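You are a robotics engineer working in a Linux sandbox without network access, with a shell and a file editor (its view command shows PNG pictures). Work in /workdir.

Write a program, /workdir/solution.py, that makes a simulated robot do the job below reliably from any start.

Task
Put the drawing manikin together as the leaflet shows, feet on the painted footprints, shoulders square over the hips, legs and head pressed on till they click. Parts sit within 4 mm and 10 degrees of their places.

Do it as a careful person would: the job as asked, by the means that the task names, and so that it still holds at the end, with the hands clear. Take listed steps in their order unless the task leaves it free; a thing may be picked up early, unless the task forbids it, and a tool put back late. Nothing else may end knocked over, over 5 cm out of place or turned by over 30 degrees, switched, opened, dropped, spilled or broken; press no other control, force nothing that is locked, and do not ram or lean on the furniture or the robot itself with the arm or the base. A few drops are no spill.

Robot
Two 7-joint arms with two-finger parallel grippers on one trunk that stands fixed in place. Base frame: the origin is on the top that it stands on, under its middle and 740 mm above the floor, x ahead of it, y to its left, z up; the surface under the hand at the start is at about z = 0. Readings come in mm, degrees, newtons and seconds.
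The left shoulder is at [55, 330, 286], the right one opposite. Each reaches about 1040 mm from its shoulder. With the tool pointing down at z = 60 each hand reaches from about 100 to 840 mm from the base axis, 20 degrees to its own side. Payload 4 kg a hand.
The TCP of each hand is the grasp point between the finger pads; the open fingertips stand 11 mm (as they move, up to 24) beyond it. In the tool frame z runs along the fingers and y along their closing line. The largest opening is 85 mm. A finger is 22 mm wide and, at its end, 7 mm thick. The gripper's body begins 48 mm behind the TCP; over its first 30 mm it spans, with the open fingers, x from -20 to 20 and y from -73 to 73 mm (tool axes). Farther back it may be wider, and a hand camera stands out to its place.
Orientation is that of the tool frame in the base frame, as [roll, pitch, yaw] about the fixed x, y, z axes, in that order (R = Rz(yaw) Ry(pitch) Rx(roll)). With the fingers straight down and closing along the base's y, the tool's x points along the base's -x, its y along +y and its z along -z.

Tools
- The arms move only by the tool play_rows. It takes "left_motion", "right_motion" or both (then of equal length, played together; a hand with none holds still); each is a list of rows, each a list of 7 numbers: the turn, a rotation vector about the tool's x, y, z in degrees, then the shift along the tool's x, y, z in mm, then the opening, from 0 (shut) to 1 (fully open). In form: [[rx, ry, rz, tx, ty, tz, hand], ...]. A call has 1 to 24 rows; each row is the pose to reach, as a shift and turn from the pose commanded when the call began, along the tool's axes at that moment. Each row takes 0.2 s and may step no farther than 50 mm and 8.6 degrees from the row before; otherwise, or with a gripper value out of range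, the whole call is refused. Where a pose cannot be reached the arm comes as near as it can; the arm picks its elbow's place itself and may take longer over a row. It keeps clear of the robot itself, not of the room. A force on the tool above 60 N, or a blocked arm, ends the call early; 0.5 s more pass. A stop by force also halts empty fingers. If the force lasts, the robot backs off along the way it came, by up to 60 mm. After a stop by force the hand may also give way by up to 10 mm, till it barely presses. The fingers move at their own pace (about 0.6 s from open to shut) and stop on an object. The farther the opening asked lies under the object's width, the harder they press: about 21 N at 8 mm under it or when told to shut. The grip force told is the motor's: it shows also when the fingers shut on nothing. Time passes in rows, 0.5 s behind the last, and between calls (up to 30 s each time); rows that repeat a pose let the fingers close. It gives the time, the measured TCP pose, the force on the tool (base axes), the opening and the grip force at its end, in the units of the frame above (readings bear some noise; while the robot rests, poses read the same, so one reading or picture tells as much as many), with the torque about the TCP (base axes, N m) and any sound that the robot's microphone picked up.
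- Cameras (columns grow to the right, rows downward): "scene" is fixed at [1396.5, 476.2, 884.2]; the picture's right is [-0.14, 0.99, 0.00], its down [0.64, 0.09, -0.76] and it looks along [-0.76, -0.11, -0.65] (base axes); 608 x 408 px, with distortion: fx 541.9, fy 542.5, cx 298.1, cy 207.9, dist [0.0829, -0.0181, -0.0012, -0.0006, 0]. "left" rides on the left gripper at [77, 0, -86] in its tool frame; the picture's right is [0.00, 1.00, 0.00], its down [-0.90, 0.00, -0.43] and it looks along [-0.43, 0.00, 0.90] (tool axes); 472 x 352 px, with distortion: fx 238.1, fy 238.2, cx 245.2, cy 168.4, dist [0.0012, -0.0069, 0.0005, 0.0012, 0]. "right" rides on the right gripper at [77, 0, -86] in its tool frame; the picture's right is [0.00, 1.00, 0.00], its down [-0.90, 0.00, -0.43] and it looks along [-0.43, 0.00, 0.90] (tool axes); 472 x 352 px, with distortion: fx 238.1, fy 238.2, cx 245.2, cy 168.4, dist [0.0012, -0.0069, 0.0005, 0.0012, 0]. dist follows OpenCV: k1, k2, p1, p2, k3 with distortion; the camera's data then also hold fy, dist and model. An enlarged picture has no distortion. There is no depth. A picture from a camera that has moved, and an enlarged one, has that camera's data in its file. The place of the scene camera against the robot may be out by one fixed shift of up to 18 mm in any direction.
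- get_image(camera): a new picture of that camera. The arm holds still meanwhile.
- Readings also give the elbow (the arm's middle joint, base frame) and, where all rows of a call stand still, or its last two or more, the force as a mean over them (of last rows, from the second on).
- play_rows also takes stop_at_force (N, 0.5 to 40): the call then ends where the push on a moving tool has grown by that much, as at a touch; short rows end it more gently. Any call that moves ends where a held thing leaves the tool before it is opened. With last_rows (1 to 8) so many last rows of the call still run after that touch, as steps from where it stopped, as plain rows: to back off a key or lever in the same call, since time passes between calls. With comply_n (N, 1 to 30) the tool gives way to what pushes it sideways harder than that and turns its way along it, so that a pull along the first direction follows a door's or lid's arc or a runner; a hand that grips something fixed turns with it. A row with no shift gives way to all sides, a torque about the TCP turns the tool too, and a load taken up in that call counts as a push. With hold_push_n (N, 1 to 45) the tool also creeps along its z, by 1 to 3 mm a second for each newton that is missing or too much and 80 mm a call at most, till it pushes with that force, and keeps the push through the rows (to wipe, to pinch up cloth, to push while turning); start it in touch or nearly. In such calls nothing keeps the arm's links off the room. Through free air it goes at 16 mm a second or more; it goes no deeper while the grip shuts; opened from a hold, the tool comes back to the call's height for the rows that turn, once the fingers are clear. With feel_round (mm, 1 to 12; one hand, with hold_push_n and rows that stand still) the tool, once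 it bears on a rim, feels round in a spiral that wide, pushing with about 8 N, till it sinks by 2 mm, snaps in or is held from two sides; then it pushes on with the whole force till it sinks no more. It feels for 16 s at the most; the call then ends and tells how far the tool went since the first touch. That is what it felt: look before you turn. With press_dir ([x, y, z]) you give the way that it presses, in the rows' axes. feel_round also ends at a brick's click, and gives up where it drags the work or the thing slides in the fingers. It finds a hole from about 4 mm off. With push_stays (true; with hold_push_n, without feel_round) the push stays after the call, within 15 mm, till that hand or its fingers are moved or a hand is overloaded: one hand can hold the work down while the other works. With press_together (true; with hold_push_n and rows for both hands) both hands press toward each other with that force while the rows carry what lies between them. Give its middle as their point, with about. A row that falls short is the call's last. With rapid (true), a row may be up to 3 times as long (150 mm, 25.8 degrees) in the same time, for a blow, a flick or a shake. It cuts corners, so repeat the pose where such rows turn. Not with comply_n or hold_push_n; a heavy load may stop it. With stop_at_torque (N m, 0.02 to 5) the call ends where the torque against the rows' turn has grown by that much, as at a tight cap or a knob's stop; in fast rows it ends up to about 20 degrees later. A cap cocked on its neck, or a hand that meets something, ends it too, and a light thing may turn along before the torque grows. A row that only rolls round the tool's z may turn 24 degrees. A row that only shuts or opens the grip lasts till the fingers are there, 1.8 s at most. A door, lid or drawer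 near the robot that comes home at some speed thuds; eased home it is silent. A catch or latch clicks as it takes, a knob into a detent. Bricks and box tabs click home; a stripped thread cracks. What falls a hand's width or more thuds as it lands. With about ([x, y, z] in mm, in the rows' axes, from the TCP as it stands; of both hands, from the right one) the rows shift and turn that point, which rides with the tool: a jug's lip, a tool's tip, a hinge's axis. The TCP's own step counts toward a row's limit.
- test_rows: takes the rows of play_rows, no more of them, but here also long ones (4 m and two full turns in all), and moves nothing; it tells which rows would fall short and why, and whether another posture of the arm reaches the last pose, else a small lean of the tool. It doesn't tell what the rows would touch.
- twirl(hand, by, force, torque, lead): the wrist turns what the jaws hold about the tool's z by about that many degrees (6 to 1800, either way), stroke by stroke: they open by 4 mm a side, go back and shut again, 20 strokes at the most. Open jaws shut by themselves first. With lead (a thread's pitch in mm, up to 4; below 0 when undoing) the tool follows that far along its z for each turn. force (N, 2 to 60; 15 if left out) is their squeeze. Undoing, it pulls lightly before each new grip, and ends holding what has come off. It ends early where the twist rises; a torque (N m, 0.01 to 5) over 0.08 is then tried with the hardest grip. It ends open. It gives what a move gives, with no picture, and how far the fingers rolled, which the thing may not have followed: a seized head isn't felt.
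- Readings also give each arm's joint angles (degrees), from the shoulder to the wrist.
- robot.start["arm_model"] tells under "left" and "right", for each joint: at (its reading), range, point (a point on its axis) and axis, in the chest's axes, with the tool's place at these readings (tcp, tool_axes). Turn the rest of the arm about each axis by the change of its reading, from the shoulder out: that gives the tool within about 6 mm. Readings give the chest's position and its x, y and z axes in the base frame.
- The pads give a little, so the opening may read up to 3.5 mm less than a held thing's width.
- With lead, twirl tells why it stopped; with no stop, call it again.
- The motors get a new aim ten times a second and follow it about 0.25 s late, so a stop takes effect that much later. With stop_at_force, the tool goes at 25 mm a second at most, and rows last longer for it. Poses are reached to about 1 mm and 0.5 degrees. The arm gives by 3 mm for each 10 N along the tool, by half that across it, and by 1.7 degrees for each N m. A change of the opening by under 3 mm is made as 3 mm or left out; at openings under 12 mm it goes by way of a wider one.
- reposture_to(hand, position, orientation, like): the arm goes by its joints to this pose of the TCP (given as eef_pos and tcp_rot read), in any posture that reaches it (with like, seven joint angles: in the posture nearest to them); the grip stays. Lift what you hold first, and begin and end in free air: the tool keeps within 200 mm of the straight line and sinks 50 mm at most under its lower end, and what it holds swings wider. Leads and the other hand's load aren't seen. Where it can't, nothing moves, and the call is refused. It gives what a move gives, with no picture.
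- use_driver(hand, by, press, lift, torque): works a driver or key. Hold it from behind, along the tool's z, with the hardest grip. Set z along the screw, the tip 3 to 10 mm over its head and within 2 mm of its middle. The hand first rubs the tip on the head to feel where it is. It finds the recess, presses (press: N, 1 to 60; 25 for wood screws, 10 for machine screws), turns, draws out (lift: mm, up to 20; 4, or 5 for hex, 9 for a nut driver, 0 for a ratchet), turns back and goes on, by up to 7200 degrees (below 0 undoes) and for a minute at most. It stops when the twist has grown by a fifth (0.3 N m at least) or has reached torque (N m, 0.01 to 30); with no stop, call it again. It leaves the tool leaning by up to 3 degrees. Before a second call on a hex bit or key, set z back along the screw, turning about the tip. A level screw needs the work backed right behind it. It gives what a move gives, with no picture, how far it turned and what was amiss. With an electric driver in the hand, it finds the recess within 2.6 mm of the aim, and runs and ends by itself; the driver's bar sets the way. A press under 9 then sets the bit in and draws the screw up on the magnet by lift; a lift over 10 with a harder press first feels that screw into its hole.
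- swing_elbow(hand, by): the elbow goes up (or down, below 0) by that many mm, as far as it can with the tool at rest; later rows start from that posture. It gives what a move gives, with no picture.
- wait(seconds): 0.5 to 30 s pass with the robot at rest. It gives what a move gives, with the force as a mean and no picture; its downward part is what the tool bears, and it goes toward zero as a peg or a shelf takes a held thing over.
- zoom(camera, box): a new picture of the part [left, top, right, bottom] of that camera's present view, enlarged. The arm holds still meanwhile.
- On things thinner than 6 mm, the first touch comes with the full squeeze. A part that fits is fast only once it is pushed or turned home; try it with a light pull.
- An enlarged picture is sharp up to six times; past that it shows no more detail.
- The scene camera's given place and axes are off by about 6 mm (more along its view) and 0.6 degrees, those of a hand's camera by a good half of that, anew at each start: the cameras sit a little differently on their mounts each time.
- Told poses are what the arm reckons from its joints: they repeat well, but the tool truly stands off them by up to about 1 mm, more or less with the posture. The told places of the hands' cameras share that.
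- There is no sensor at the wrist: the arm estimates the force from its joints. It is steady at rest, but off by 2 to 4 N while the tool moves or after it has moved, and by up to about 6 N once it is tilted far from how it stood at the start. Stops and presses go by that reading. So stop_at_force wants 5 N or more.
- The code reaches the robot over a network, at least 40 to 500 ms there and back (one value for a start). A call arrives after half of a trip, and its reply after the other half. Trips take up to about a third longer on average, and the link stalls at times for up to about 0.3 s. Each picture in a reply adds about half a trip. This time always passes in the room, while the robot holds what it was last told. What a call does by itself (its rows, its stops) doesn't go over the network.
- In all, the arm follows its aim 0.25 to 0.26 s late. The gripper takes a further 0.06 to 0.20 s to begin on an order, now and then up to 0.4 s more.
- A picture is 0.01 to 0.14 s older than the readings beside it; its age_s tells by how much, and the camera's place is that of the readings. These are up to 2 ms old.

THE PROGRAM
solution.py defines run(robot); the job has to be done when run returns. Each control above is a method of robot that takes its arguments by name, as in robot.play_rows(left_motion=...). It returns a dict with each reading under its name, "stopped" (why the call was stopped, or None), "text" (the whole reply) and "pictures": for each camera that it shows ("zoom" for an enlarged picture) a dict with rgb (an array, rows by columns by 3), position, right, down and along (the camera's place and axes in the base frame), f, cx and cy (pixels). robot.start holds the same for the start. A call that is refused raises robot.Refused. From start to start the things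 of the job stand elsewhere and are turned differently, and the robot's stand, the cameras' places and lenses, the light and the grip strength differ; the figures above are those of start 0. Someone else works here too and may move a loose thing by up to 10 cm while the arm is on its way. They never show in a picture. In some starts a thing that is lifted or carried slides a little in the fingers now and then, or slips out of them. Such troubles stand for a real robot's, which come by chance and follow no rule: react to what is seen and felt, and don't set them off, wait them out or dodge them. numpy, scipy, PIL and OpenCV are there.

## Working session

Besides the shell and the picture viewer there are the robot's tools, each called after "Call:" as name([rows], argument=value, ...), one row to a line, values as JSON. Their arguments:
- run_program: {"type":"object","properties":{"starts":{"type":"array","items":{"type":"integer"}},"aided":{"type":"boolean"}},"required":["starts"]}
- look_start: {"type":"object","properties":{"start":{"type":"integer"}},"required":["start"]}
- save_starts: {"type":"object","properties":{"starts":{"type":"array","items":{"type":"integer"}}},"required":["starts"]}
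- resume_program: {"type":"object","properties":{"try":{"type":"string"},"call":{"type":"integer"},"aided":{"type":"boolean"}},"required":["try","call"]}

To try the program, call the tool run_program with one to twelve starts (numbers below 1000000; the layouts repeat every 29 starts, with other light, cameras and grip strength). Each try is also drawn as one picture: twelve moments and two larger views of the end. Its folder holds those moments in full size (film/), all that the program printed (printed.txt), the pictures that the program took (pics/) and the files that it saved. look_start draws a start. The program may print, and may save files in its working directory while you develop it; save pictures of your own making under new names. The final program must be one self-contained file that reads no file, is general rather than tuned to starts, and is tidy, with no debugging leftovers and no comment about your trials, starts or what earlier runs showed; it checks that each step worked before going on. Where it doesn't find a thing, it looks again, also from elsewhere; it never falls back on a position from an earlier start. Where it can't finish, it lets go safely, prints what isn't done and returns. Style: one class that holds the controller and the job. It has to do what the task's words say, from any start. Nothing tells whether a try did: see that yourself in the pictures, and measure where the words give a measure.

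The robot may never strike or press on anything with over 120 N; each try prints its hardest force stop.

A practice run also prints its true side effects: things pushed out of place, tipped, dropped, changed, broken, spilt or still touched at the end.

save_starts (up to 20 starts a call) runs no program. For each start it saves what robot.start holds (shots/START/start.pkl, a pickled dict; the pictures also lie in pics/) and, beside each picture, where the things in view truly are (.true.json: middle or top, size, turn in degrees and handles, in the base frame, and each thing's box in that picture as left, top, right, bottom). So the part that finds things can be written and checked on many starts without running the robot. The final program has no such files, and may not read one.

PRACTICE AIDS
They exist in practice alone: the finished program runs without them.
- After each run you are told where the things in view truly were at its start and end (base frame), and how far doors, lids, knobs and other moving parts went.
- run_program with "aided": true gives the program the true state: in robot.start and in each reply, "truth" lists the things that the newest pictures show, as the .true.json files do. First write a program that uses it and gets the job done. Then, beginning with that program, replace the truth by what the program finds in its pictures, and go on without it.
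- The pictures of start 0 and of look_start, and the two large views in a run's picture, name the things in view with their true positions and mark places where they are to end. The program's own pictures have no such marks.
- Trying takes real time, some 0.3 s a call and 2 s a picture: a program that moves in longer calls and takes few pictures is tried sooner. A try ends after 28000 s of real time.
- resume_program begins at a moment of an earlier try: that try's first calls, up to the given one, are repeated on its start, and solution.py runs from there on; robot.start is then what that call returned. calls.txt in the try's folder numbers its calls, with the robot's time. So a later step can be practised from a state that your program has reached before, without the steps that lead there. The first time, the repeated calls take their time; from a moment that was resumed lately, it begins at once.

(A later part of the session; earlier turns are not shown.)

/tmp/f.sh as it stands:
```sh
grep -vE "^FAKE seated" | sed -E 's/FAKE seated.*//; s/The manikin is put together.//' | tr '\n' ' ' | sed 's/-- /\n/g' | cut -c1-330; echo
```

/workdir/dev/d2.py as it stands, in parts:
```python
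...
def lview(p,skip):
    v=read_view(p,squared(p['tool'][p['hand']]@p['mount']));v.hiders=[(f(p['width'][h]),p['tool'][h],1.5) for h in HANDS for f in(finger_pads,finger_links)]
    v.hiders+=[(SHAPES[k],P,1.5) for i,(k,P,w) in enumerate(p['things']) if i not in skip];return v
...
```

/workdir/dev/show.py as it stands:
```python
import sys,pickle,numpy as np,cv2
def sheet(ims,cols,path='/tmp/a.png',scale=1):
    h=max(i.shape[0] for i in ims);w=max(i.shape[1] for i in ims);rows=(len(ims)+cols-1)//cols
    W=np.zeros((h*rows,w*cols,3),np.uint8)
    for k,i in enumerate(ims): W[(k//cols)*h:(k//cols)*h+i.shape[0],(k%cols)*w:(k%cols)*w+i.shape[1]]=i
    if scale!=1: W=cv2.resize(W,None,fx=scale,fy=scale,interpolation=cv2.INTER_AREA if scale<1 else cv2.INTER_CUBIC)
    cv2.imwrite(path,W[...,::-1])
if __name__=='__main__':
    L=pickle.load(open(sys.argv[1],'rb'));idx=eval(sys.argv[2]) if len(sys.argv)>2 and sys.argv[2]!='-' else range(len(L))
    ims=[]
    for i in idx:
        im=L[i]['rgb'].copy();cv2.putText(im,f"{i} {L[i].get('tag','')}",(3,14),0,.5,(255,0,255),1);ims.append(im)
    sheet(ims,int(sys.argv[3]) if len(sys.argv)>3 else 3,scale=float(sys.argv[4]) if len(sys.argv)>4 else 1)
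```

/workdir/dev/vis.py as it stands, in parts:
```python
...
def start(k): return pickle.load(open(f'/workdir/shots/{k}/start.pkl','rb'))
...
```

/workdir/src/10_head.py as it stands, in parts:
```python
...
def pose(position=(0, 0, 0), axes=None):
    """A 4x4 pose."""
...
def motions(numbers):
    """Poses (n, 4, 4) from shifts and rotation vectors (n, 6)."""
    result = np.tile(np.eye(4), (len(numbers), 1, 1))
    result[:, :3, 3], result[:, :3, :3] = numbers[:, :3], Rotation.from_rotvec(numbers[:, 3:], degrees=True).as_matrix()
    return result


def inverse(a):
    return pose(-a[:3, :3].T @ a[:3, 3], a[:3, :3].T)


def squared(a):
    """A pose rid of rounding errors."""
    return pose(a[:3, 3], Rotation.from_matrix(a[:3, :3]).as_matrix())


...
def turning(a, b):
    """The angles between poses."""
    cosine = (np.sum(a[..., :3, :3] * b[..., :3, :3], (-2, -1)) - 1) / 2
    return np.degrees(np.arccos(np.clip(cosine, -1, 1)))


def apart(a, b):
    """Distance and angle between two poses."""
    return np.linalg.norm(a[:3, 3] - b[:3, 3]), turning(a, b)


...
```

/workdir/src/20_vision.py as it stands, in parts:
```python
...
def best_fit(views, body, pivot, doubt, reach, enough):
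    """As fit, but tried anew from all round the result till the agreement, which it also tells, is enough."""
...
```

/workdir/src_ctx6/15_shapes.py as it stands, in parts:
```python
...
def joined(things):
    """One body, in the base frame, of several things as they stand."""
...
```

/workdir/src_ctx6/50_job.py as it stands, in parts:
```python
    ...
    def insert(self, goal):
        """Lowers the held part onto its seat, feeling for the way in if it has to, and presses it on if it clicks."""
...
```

```bash
cd /workdir/dev; cat > /tmp/t2.py <<'E'
import sys;sys.path.insert(0,'/workdir/dev')
from d2 import *
np.set_printoptions(precision=2)
def load(r): return pickle.load(open(glob.glob(f'/workdir/runs/{r}')[0]+'/log.pkl','rb'))
def told(p): return squared(pose(p['position'],np.column_stack([p[n] for n in('right','down','along')])))
for r in ('016*153','016*165','016*155'):
    L=load(r);h=L[-1]['hand']
    M=np.array([inverse(CAMERA_MOUNT)@inverse(p['tool'][h])@told(p) for p in L if p['hand']==h])
    v=np.c_[M[:,:3,3],Rotation.from_matrix(M[:,:3,:3]).as_rotvec(degrees=True)]
    print(r,v.mean(0),v.std(0));print(v[60:66]);print(L[60]['position'],L[60]['right'],L[60]['along'])
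    mean=motions(v.mean(0)[None])[0]
    for i,p in enumerate(L):
        if p['tag']=='bring_over' and i>2 and L[i-2]['tag']=='bring_over':
            kind=[t[0] for t in p['things'] if t[2]=='held'][0]
            sel=[n for n,t in enumerate(p['things']) if t[0] in PARTS[kind].rests_on and t[2]=='figure']
            body=joined([SimpleNamespace(kind=p['things'][n][0],place=p['things'][n][1]) for n in sel]);piv=pose(body.points[body.points[:,2].argmax()])
            out=[]
            for mode in (0,1):
                ms=[]
                for j in (i-2,i):
                    q=L[j];v_=lview(q,sel)
                    if mode: v_.camera=told(q)@inverse(mean)@inverse(CAMERA_MOUNT)@q['mount']
                    m,s=best_fit([v_],body,piv,(3,3,.05,.05,.05,3),4,.8);ms.append(((inverse(piv)@m@piv)[:2,3],s))
                out.append((ms[1][0]-ms[0][0]))
            print(i,kind,out,round(ms[0][1],2),round(ms[1][1],2))
E
OMP_NUM_THREADS=1 python3 /tmp/t2.py
```

```text
016*153 [ 0.28  0.6  -0.63 -0.01 -0.04  0.07] [0.81 0.65 0.41 0.06 0.04 0.04]
[[ 1.58  0.49 -0.9   0.09 -0.06  0.05]
 [ 1.58  0.49 -0.9   0.08 -0.06  0.05]
 [ 1.58  0.49 -0.9   0.08 -0.05  0.05]
 [ 0.86  0.52 -0.59 -0.03 -0.03  0.04]
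 [-0.47 -0.41 -1.11  0.01 -0.05  0.08]
 [-0.47 -0.41 -1.11  0.01 -0.04  0.08]]
[ 673.3 -202.7  206.6] [ 0.65 -0.76  0.  ] [-0.32 -0.28 -0.9 ]
34 leg [array([0.06, 0.24]), array([-0.47, -0.12])] 0.96 0.98
45 leg [array([0.35, 0.2 ]), array([-0.28,  0.38])] 0.97 0.99
56 hips [array([-0.23,  0.05]), array([-0.12,  0.17])] 0.73 0.8
65 ball [array([0.61, 0.7 ]), array([0.01, 0.03])] 0.85 0.73
67 ball [array([-0.54, -0.14]), array([0.09, 0.19])] 0.73 0.76
69 ball [array([ 0.22, -0.13]), array([-0.51,  0.04])] 0.77 0.74
80 chest [array([-0.4 , -0.44]), array([-0.11, -0.4 ])] 0.86 0.9
89 arm [array([ 0.09, -0.23]), array([-0.06, -0.09])] 0.82 0.89
98 arm [array([-0.65, -0.03]), array([-0.81, -0.05])] 0.87 0.78
108 neck [array([-0.35, -1.68]), array([-0.24,  0.65])] 0.61 0.83
145 head [array([0.2 , 0.12]), array([-0.06, -0.16])] 0.54 0.49
016*165 [-0.41  0.18 -0.84 -0.01  0.02 -0.01] [0.81 0.66 0.32 0.04 0.06 0.09]
[[ 0.32 -0.24 -1.14 -0.    0.02  0.01]
 [ 0.42 -0.24 -1.14 -0.    0.02  0.01]
 [ 0.24 -0.38 -0.98 -0.04  0.01 -0.08]
 [ 0.04 -0.38 -0.97 -0.04 -0.   -0.08]
 [ 0.56 -0.2  -1.23  0.03  0.04 -0.05]
 [-1.18  0.09 -0.42 -0.05  0.03  0.01]]
[ 819.6 -372.5  214.9] [ 0.25 -0.95  0.19] [-0.39 -0.28 -0.87]
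46 leg [array([-0.69,  0.17]), array([-1.04, -0.43])] 0.94 0.75
55 leg [array([ 0.92, -0.41]), array([ 0.36, -0.08])] 0.98 0.97
65 hips [array([0.5 , 0.03]), array([-0.02,  0.48])] 0.7 0.75
75 ball [array([ 0.  , -0.39]), array([ 0.48, -0.42])] 0.84 0.72
84 chest [array([0.42, 0.62]), array([0.03, 0.31])] 0.88 0.85
86 chest [array([-0.4 , -0.62]), array([-0.22, -0.35])] 0.85 0.86
88 chest [array([0.59, 0.57]), array([0.2 , 0.51])] 0.88 0.86
98 chest [array([0.2 , 0.52]), array([-0.1 ,  0.46])] 0.76 0.81
107 arm [array([ 0.77, -0.83]), array([ 0.6 , -0.26])] 0.63 0.87
117 arm [array([0.51, 0.03]), array([0.11, 0.2 ])] 0.76 0.97
016*155 [-0.11  0.41 -0.51  0.03  0.    0.01] [0.74 0.48 0.42 0.07 0.06 0.04]
[[-0.37  0.98 -0.21  0.13 -0.02 -0.01]
 [-1.15  1.05 -0.41  0.01 -0.02 -0.02]
 [-0.94  0.33 -0.96  0.08 -0.05  0.05]
 [-0.94  0.33 -0.96  0.06 -0.04  0.04]
 [-0.94  0.33 -0.96  0.06 -0.04  0.05]
 [-0.94  0.33 -0.96  0.06 -0.04  0.04]]
[ 379.9 -253.9  192.9] [0.86 0.51 0.01] [ 0.49 -0.81 -0.33]
57 leg [array([-1.08,  0.17]), array([-0.63,  0.53])] 0.93 0.94
59 leg [array([ 0.75, -0.64]), array([ 0.55, -0.67])] 0.94 0.94
61 leg [array([-0.77,  0.73]), array([-0.35,  0.42])] 0.94 0.96
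63 leg [array([ 0.34, -0.66]), array([ 0.18, -0.83])] 0.96 0.93
65 leg [array([-0.1 , -0.45]), array([-0.2 ,  0.38])] 0.93 0.96
88 leg [array([0.68, 0.04]), array([ 0.5 , -0.09])] 0.96 0.98
97 hips [array([-0.12,  0.14]), array([-0.4 ,  0.02])] 0.69 0.74
108 ball [array([ 0.08, -0.22]), array([0.02, 0.04])] 0.86 0.77
120 chest [array([0., 0.]), array([0., 0.])] 0.0 0.0
122 chest [array([0., 0.]), array([0., 0.])] 0.0 0.0
131 chest [array([-0.37, -0.39]), array([-0.24,  0.01])] 0.82 0.85
139 arm [array([-0.06,  0.3 ]), array([-0.08,  0.14])] 0.83 0.79
148 arm [array([-0.2 ,  0.73]), array([-0.24,  0.23])] 0.84 0.74
157 neck [array([0.27, 0.16]), array([-0.01,  0.47])] 0.69 0.86
167 head [array([-0.29, -0.4 ]), array([ 0.11, -0.34])] 0.77 0.78
```

```bash
cd /workdir/dev; cat > /tmp/t3.py <<'E'
import sys;sys.path.insert(0,'/workdir/dev')
from d2 import *
np.set_printoptions(precision=3)
def told(p): return squared(pose(p['position'],np.column_stack([p[n] for n in('right','down','along')])))
V=[]
for k in list(range(0,29))+list(range(2001,2030)):
    s=pickle.load(open(f'/workdir/shots/{k}/start.pkl','rb'))
    for h in HANDS:
        T=pose(s[h+'_eef_pos'],Rotation.from_euler('xyz',s[h+'_tcp_rot'],degrees=True).as_matrix())
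        M=inverse(CAMERA_MOUNT)@inverse(T)@told(s['pictures'][h]);V.append(np.r_[M[:3,3],Rotation.from_matrix(M[:3,:3]).as_rotvec(degrees=True)])
V=np.array(V);print(V[::2].mean(0),V[::2].std(0),V[1::2].mean(0),V[1::2].std(0));print(s['pictures']['left'].keys(),s['pictures']['left']['position'],s['pictures']['left']['right'])
L=pickle.load(open(glob.glob('/workdir/runs/016*153')[0]+'/log.pkl','rb'));h=L[-1]['hand'];prev=None
np.set_printoptions(precision=1)
for i,p in enumerate(L[20:100]):
    if p['hand']!=h: continue
    T=p['tool'][h];S=told(p)@inverse(CAMERA_MOUNT@motions(V.mean(0)[None])[0])
    if prev is not None and apart(prev,T)[0]>1: print(i,p['tag'],'moved',(inverse(T)@prev)[:3,3]*-1,'settle',(inverse(T)@S)[:3,3],round(float(turning(S,T)),2))
    prev=T
E
OMP_NUM_THREADS=1 python3 /tmp/t3.py; head -20 ../runs/016*153/calls.txt | cut -c1-200; cat fake.py
```

```text
[-0.037 -0.412  1.561  0.01   0.002  0.005] [0.539 0.48  0.691 0.061 0.053 0.062] [ 0.036  0.447 -0.6    0.014  0.005  0.005] [0.764 0.614 0.404 0.055 0.056 0.065]
dict_keys(['position', 'right', 'down', 'along', 'f', 'cx', 'cy', 'fy', 'dist', 'model', 'age_s', 'rgb']) [241.6 329.  331.8] [ 0.001 -1.     0.001]
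6 scan moved [-72.1 -91.8  89.4] settle [-0.9 -0.3 -1.6] 0.06
10 look_at moved [  2.7 -42.7  13.1] settle [-0.7 -0.4 -1. ] 0.09
11 look_at moved [ 42.2  26.6 -79.1] settle [-1.6 -0.  -1.2] 0.12
13 look_at moved [ 0.4 45.8 91.9] settle [-1.1 -0.5 -1.3] 0.14
15 inspect moved [12.2  6.5 -8.5] settle [-1.  -0.3 -1.5] 0.09
16 scan moved [-110.4   31.4  -17.6] settle [-0.5  0.1 -1.4] 0.2
21 look_at moved [ 3.2 44.1 12.6] settle [-0.7  0.1 -1. ] 0.09
22 look_at moved [148.   -1.3 -14.4] settle [-1.2 -0.1 -1.4] 0.06
24 look_at moved [ -2.5 -44.7  26.4] settle [-1.  -0.  -1.3] 0.07
26 inspect moved [-9.2 -5.8 -9.6] settle [-1.2  0.1 -1.3] 0.11
27 scan moved [ -31.6 -322.8   75.9] settle [-1.  -0.7 -1.2] 0.08
32 look_at moved [  1.5 -40.5  15. ] settle [-1.2 -0.8 -1.2] 0.13
33 look_at moved [-329.8 -156.6 -134.7] settle [ 1.1 -0.7 -1.6] 0.1
35 look_at moved [ 0.2 44.9 13.8] settle [ 1.  -0.8 -1.4] 0.11
37 inspect moved [ -0.3  -0.5 -16.7] settle [ 0.6 -0.6 -1.6] 0.09
38 scan moved [202.1  47.7 119.4] settle [ 0.7  0.9 -1.5] 0.07
41 look_at moved [-5.5 44.3 23.4] settle [ 0.6  0.7 -1.5] 0.09
42 look_at moved [ -65.7 -258.  -190.1] settle [ 0.   1.1 -1.1] 0.09
44 look_at moved [-1.2 44.2 16.7] settle [-0.4  0.8 -1.2] 0.14
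46 look_at moved [ -0.7 -45.8 -14.9] settle [ 0.4  1.1 -1.4] 0.05
48 look_at moved [ 0.4 45.2 15.4] settle [ 0.4  0.5 -1.4] 0.07
50 inspect moved [-0.8  0.5  3.8] settle [ 0.5  0.9 -1.3] 0.08
51 scan moved [ 183.2 -190.4  180.6] settle [ 0.2  1.3 -1.4] 0.06
56 look_at moved [-0.7 45.8 14.7] settle [-0.1  0.8 -1.2] 0.07
57 look_at moved [ 285.2  137.9 -113.3] settle [ 1.1 -0.6 -1.3] 0.09
59 look_at moved [ -0.8 -46.2  17.2] settle [ 1.3 -0.9 -1. ] 0.13
61 inspect moved [ -9.8   1.2 -17.5] settle [ 0.9 -0.7 -1.3] 0.13
62 inspect moved [-28.5  12.4 -43.1] settle [ 0.8 -1.  -1.2] 0.09
63 scan moved [-250.7    0.8  103.7] settle [ 1.1 -0.9 -1.4] 0.06
65 look_at moved [-4.6 43.3 24.6] settle [ 0.8 -0.9 -1.6] 0.1
66 look_at moved [ 243.7  -98.5 -110.4] settle [ 1.1 -0.7 -1.2] 0.1
68 look_at moved [-4.2 46.4 15. ] settle [ 0.8 -0.7 -1.2] 0.14
70 inspect moved [  5.9   0.8 -16.9] settle [ 1.4 -0.7 -1.1] 0.13
71 scan moved [-149.    94.3   92.4] settle [ 1.1 -0.8 -1.2] 0.15
74 look_at moved [  2.8 -45.2  18.5] settle [ 0.7 -0.8 -1.3] 0.1
75 look_at moved [ 255.2   -9.1 -108. ] settle [ 1.  -0.6 -1.1] 0.08
77 look_at moved [ -0.2 -45.3  15.9] settle [ 0.8 -0.5 -1.2] 0.1
79 inspect moved [ -9.7   0.9 -19.4] settle [ 0.9 -0.6 -1. ] 0.13
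1 0.1 s zoom
2 0.3 s zoom
3 0.6 s zoom
4 12.6 s play_rows
5 12.8 s zoom
6 13.0 s zoom
7 13.6 s zoom
8 13.9 s zoom
9 14.1 s zoom
10 14.6 s zoom
11 15.2 s zoom
12 19.2 s zoom
13 22.5 s zoom
14 26.0 s zoom
15 29.2 s zoom
16 32.3 s zoom
17 39.6 s play_rows
18 44.0 s play_rows
19 45.7 s play_rows
20 45.8 s zoom
"""stand-in for the robot: kinematics, ray-cast pictures, crude grasping, seating, slips"""
import pickle,json,os
from exp import *
COL={'light':(200,155,104),'dark':(112,85,66),'steel':(150,152,158),'black':(35,35,38),'white':(235,235,235),'hole':(25,18,12),'grey':(128,128,128)}
def load_truth(k):
    T={}
    for c in['scene','left','right']:
        for t in json.load(open(f'/workdir/shots/{k}/pics/000_{c}.true.json'))['things']: T[(t['name'],tuple(t['centre']))]=t
    return list(T.values())
def render(items,C,f,c,size):
    W,H=size;v=SimpleNamespace(camera=C,f=f,centre=np.array(c),size=np.array(size))
    u=np.stack(np.meshgrid((np.arange(W)-c[0])/f,(np.arange(H)-c[1])/f),-1);rays=(u@C[:3,:2].T+C[:3,2]).astype(np.float32)
    depth=np.where(rays[...,2]<-.01,-C[2,3]/np.minimum(rays[...,2],-.01),1e5);im=np.empty((H,W,3),np.float32);im[:]=(178,160,134);L=unit((.3,.4,1))
    for body,place in items:
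        back=inverse(place);eye=apply(back,C[:3,3])
        for pc in body.pieces:
            m=paint(v,apply(place,pc.points),blank(v))>0
            if not m.any(): continue
            pl=pc.planes[pc.planes[:,:3]@eye+pc.planes[:,3]>0]
            if not len(pl): continue
            n=(pl[:,:3]@place[:3,:3].T).astype(np.float32);t=(-(pl[:,:3]@eye+pl[:,3])).astype(np.float32)/np.minimum(rays[m]@n.T,-1e-3)
            k=t.argmax(1);d=np.minimum(t[np.arange(len(k)),k],np.linalg.norm(pc.points-eye,axis=1).max());ok=d<depth[m];idx=tuple(a[ok] for a in np.nonzero(m))
            depth[idx]=d[ok];im[idx]=np.array(COL[pc.tone])*(.62+.38*np.clip(n[k[ok]]@L,-.3,1))[:,None]
        for mk in body.marks:
            if mk.tone=='crease': continue
            P=apply(place,mk.points+mk.lift*(abs(mk.lift[2])>1)*.0);nz=place[:3,:3]@unit(mk.lift)
            if (C[:3,3]-P[0])@nz<=0: continue
            m=paint(v,P,blank(v))>0;t=((P[0]+place[:3,:3]@mk.lift-C[:3,3])@nz)/np.minimum(rays[m]@nz,-1e-3)
            ok=np.abs(t-depth[m])<1.;im[tuple(a[ok] for a in np.nonzero(m))]=COL[mk.tone]
    return np.clip(cv2.GaussianBlur(im,(0,0),.5)+np.random.default_rng(0).normal(0,1.5,im.shape),0,255).astype(np.uint8)
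class Fake:
    class Refused(Exception): pass
    def __init__(s,k,slip=(),lying=(),seed=0):
        s.rng=np.random.default_rng(seed);s.slip=list(slip)
        s.start=pickle.load(open(f'/workdir/shots/{k}/start.pkl','rb'));T=s.start['truth']=load_truth(k)
        s.r={k:v for k,v in s.start.items() if k not in('pictures','truth','arm_model')}
        chest=pose(s.start['chest position'],np.array(s.start['chest axes']).T);s.arms={h:read_arm(s.start['arm_model'][h],chest,s.r[h+'_joint angles']) for h in HANDS}
        b=[t for t in T if kind_of(t)=='board'][0];s.board=pose([*b['centre'][:2],0])@turn('z',b['yaw'])
        s.things=[SimpleNamespace(kind=kind_of(t),place=s.guess(t)) for t in T if kind_of(t) not in('board','plinth','arm')]
        s.plinth=s.board@PLINTH_ON_BOARD
        s.things+=[SimpleNamespace(kind=a,place=b) for a,b in[('rack',s.board@RACK_ON_BOARD),('plinth',s.plinth),('board',s.board)]+[('arm',s.board@x) for x in RACK_SLOTS]]
        for kind in PARTS:
            while sum(t.kind==kind for t in s.things)<ORDER.count(kind): s.things.append(SimpleNamespace(kind=kind,place=s.board@shift(-150,-90,10)));print('ADDED',kind)
        for kind in lying: s.scatter([t for t in s.things if t.kind==kind][0],apply(s.board,(0,0,0)),250)
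        s.held=None;s.r['clock']=0.;s.repost=0;s.text=''
        for h in HANDS: s.put(h,np.array(s.r[h+'_joint angles'],float),0)
    def ground(s,p): return 10.*(np.abs(apply(inverse(s.board),p)[...,:2])<(380,150)).all(-1)
    def guess(s,t):
        k=kind_of(t)
        if k not in PARTS or t['tilt']<8 or t['tilt']>170: return true_pose(t)
        b=SHAPES[k];mid=(b.points.min(0)+b.points.max(0))/2;ext=np.diff(t['foot_top_z'])[0]
        R=min(rest_poses(k),key=lambda R:abs(np.degrees(np.arccos(R[2,2].clip(-1,1)))-t['tilt'])+abs(np.ptp(apply(R,b.points)[:,2])-ext))
        R=turn('z',t['yaw'])@pose(axes=R[:3,:3])@pose(-mid);return settled(b,pose(t['centre'])@R,s.ground)
    def scatter(s,t,near,r):
        b=SHAPES[t.kind];rests=[R for R in rest_poses(t.kind) if abs(R[2,2])<.9]
        for _ in range(500):
            P=settled(b,pose(near*(1,1,0)+[*s.rng.uniform(-r,r,2),10])@turn('z',s.rng.uniform(0,15))@rests[s.rng.integers(len(rests))],s.ground)
            sp=body_spheres(b,P);y=apply(inverse(s.board),sp[:,:3])[:,1]
            if y.max()<150 and y.min()>-220 and gaps(sp[None,:,:3],sp[:,3],[x for o in s.things if o is not t and o.kind not in('board','leaflet') for x in body_blocks(SHAPES[o.kind],o.place)]).min()>3: break
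        t.place=P;print('FAKE scatter',t.kind,(inverse(s.board)@P)[:3,3],'up',P[2,:3])
    def T(s,h): return forward(s.arms[h],np.array([s.r[h+'_joint angles']],float))[2][0]
    def put(s,h,q,dt):
        s.r[h+'_joint angles']=q;T=s.T(h);s.r[h+'_eef_pos']=T[:3,3];s.r[h+'_tcp_rot']=Rotation.from_matrix(T[:3,:3]).as_euler('xyz',degrees=True)
        if s.held and s.held[0]==h: s.held[1].place=T@s.held[2]
        s.r['clock']=round(s.r['clock']+dt,1);s.r['text']=s.text;s.text='';return dict(s.r)
    def seat_of(s,t,tol=2.5):
        for seat in PARTS[t.kind].seats:
            for same in symmetries(t.kind):
                d=inverse(s.plinth@seat)@t.place@same
                if np.hypot(*d[:2,3])<tol and d[2,2]>.99 and -12<d[2,3]<PARTS[t.kind].entry and (PARTS[t.kind].spins>2 or abs(heading(d))<12): return s.plinth@seat@turn('z',heading(d))@inverse(same),d
    def bump(s,h,q):
        sp=hand_spheres(s.r[h+'_grip_width']);P=apply(forward(s.arms[h],q)[2][0],sp[:,:3])
        for t in s.things:
            if not(s.held and s.held[1] is t) and t.kind not in('leaflet',) and s.r[h+'_grip_width']>1:
                g=gaps(P[None],sp[:,3],body_blocks(SHAPES[t.kind],t.place),5).min()
                if g<-1.5: print('FAKE BUMP',t.kind,round(g,1))
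    def play_rows(s,**k):
        h='left' if 'left_motion' in k else 'right';q=np.array(s.r[h+'_joint angles'],float)[None];T=forward(s.arms[h],q)[2][0];rows=k[h+'_motion'];prev=np.eye(4)
        assert 1<=len(rows)<=24
        for r in rows:
            D=pose(r[3:6],Rotation.from_rotvec(r[:3],degrees=True).as_matrix());d,a=apart(D,prev);assert d<=50 and a<=8.6,(d,a);prev=D
            q=approach(s.arms[h],q,T@D)[0]
        w=rows[-1][6]*85
        if s.held and s.held[0]==h:
            t=s.held[1]
            if w>s.r[h+'_grip_width']+1: s.put(h,q[0],0);s.release();s.r[h+'_grip_width']=w
            elif t.kind in s.slip and len(rows)>2 and apart(T,T@prev)[0]>60: s.slip.remove(t.kind);s.put(h,q[0],0);s.held=None;s.scatter(t,t.place[:3,3],100);s.r[h+'_grip_width']=0
            elif 'hold_push_n' in k and PARTS[t.kind].clicks and s.seat_of(t): s.text='heard: snap'
        else:
            if w==0 and s.r[h+'_grip_width']>1:
                for t in s.things:
                    if t.kind not in PARTS: continue
                    H=inverse(T)@t.place;P=apply(H,surface(t.kind));tip=fingertip(25);P=P[(np.abs(P[:,0])<11)&(P[:,2]<tip)&(P[:,2]>tip-38)&(np.abs(P[:,1])<s.r[h+'_grip_width']/2)]
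                    if len(P): w=np.ptp(P[:,1])-.7;s.held=(h,t,shift(y=-(P[:,1].max()+P[:,1].min())/2)@H);break
            s.r[h+'_grip_width']=w
        s.bump(h,q);return s.put(h,q[0],.2*len(rows)+.8)
    def release(s):
        t=s.held[1];s.held=None;f=s.seat_of(t)
        if f: t.place=f[0];print('FAKE seated',t.kind,f[1][:3,3],round(heading(f[1]),1))
        else: t.place=settled(SHAPES[t.kind],t.place,s.ground);print('FAKE set down',t.kind,(inverse(s.board)@t.place)[:3,3],t.place[2,:3])
    def reposture_to(s,hand,like,**k):
        s.repost+=1;return s.put(hand,np.array(like),1+np.abs(np.array(like)-s.r[hand+'_joint angles']).max()/17)
    def zoom(s,camera,box):
        p=s.start['pictures'][camera];size=(472,351) if camera!='scene' else (608,408);z=min(size[0]/(box[2]-box[0]),size[1]/(box[3]-box[1]),20);c=np.array([box[0]+box[2],box[1]+box[3]])/2
        C=s.T(camera)@CAMERA_MOUNT if camera!='scene' else squared(pose(p['position'],np.c_[p['right'],p['down'],p['along']]))
        pic=dict(f=p['f']*z,cx=size[0]/2+(p['cx']-c[0])*z,cy=size[1]/2+(p['cy']-c[1])*z,position=C[:3,3],right=C[:3,0],down=C[:3,1],along=C[:3,2])
        items=[(SHAPES[t.kind],t.place) for t in s.things]+[(f(s.r[h+'_grip_width']),s.T(h)) for h in HANDS for f in(finger_pads,finger_links)]
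        pic['rgb']=render(items,C,pic['f'],(pic['cx'],pic['cy']),size);s.r['clock']=round(s.r['clock']+.3,1)
        return {'pictures':{'zoom':pic}}
_S={}
def surface(kind):
    if kind not in _S:
        rng=np.random.default_rng(0);out=[]
        for p in SHAPES[kind].pieces:
            F=p.points[ConvexHull(p.points).simplices];w=rng.dirichlet((1,1,1),(len(F),12));out.append((w@F).reshape(-1,3))
        _S[kind]=np.vstack(out)
    return _S[kind]
if __name__=='__main__':
    opt=dict(a.split('=') for a in sys.argv[2:]);F=Fake(int(sys.argv[1]),opt.get('slip','').split(','),[a for a in opt.get('lying','').split(',') if a],int(opt.get('seed',0)))
    os.chdir('/tmp');b=Logged(F);t0=time.time()
    try: b.build()
    finally: b.save()
    print('FAKE END clock',F.r['clock'],'cpu',round(time.time()-t0),'seated',sum(bool(F.seat_of(t)) for t in F.things if t.kind in PARTS))
```

```bash
cd /workdir/dev; cat > /tmp/t3.py <<'E'
import sys;sys.path.insert(0,'/workdir/dev')
from d2 import *
np.set_printoptions(precision=2)
for r in ('016*153','016*165','016*155','016*158','016*161'):
  L=pickle.load(open(glob.glob(f'/workdir/runs/{r}')[0]+'/log.pkl','rb'));h=L[-1]['hand'];prev=None;A=[];B=[]
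  for p in L:
    if p['hand']!=h: continue
    T=p['tool'][h]
    if prev is None or apart(prev,T)[0]>1: A.append(np.c_[T[:3,:3],np.eye(3)]);B.append(p['position']-T[:3,3])
    prev=T
  x=np.linalg.lstsq(np.vstack(A),np.concatenate(B),rcond=None)[0];res=np.array(B)-np.array(A)@x
  print(r,h,x,res.std(0),np.diff(res,axis=0).std(0)/1.41)
E
OMP_NUM_THREADS=1 python3 /tmp/t3.py;cat /tmp/b1.txt | bash /tmp/f.sh; cat /tmp/b2.txt | bash /tmp/f.sh
```

```text
016*153 right [ 76.83  -0.03 -86.12   1.05  -0.24   0.72] [0.23 0.17 0.21] [0.25 0.17 0.22]
016*165 right [ 76.88  -0.03 -86.17  -0.48  -0.99   0.66] [0.14 0.16 0.19] [0.16 0.15 0.19]
016*155 right [ 76.81  -0.01 -86.07  -0.44  -0.7    0.62] [0.19 0.26 0.2 ] [0.21 0.26 0.22]
016*158 right [ 76.77   0.   -86.32  -0.82   0.66   0.55] [0.23 0.22 0.22] [0.25 0.24 0.23]
016*161 right [ 76.81  -0.02 -86.14  -0.79   0.04   0.44] [0.19 0.22 0.27] [0.2  0.24 0.27]

1  grip arm (95, 12);  grip arm (98, 18);  grip neck None; grip neck None; Trying again: the hand has no room to take the neck. grip neck None; grip neck None; Trying again: the hand has no room to take the neck. grip neck None; grip neck None; Trying again: the hand has no room to take the neck. STUCK neck END 277.3 cpu 81 rep 
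2 grip leg (280, 60);  grip arm (100, 12);  grip neck None; grip neck None; Trying again: the hand has no room to take the neck. grip neck None; grip neck None; Trying again: the hand has no room to take the neck. grip neck None; grip neck None; Trying again: the hand has no room to take the neck. STUCK neck END 276.4 cpu 45 rep
11 grip leg None;  grip leg None; plan stand_off ['leg'] None 8; Trying again: the arm finds no way there. grip leg None; plan stand_off ['leg'] None 8; Trying again: the arm finds no way there. grip leg None; plan stand_off ['leg'] None 8; Trying again: the arm finds no way there. STUCK leg END 42.8 cpu 32 rep 0 seated 1 
12 grip leg None;  grip leg None; grip leg None; FAKE set down leg [-121.7  -35.1   18.9] [ 0. -1.  0.] grip leg None; grip leg None; FAKE set down leg [ 221.6 -100.4   10. ] [ 0. -0.  1.] grip hips (151, 33);  grip arm (103, 3);  plan stand_off ['neck'] 3 10; plan stand_off ['neck'] 2 9;  grip head (207, 60); plan stand_off ['h


10 grip leg (222, 45);  grip leg None; grip leg None; FAKE set down leg [-57.6 -72.7  18.4] [-1.  0.  0.] grip chest (240, 40);  grip arm (96, 3);  grip neck (98, 15);   END 349.1 cpu 61 rep 29 seated 9 
13 grip leg None;  grip leg None; grip leg None; FAKE set down leg [ 81.3 -65.5  18.4] [-1. -0.  0.] plan stand_off ['leg'] 2 8;  grip hips (199, 15);  grip arm (103, 3);   END 428.1 cpu 81 rep 53 seated 9 
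14 grip leg (145, 15);  grip arm (103, 3);   END 314.8 cpu 62 rep 25 seated 9 
15  grip arm (102, 12); plan stand_off ['arm'] 2 9; plan stand_off ['arm'] 1 10;   END 295.0 cpu 70 rep 18 seated 9 /tmp/built_7894.py:986: UserWarning: Gimbal lock detected. Setting third angle to zero since it is not possible to uniquely determine all angles.   reply = getattr(self.robot, name)(**arguments) 
16 grip leg None;  grip leg None; grip leg None; FAKE set down leg [-161.6  -39.6   10. ] [0. 0. 1.]  END 283.1 cpu 55 rep 9 seated 9 
```

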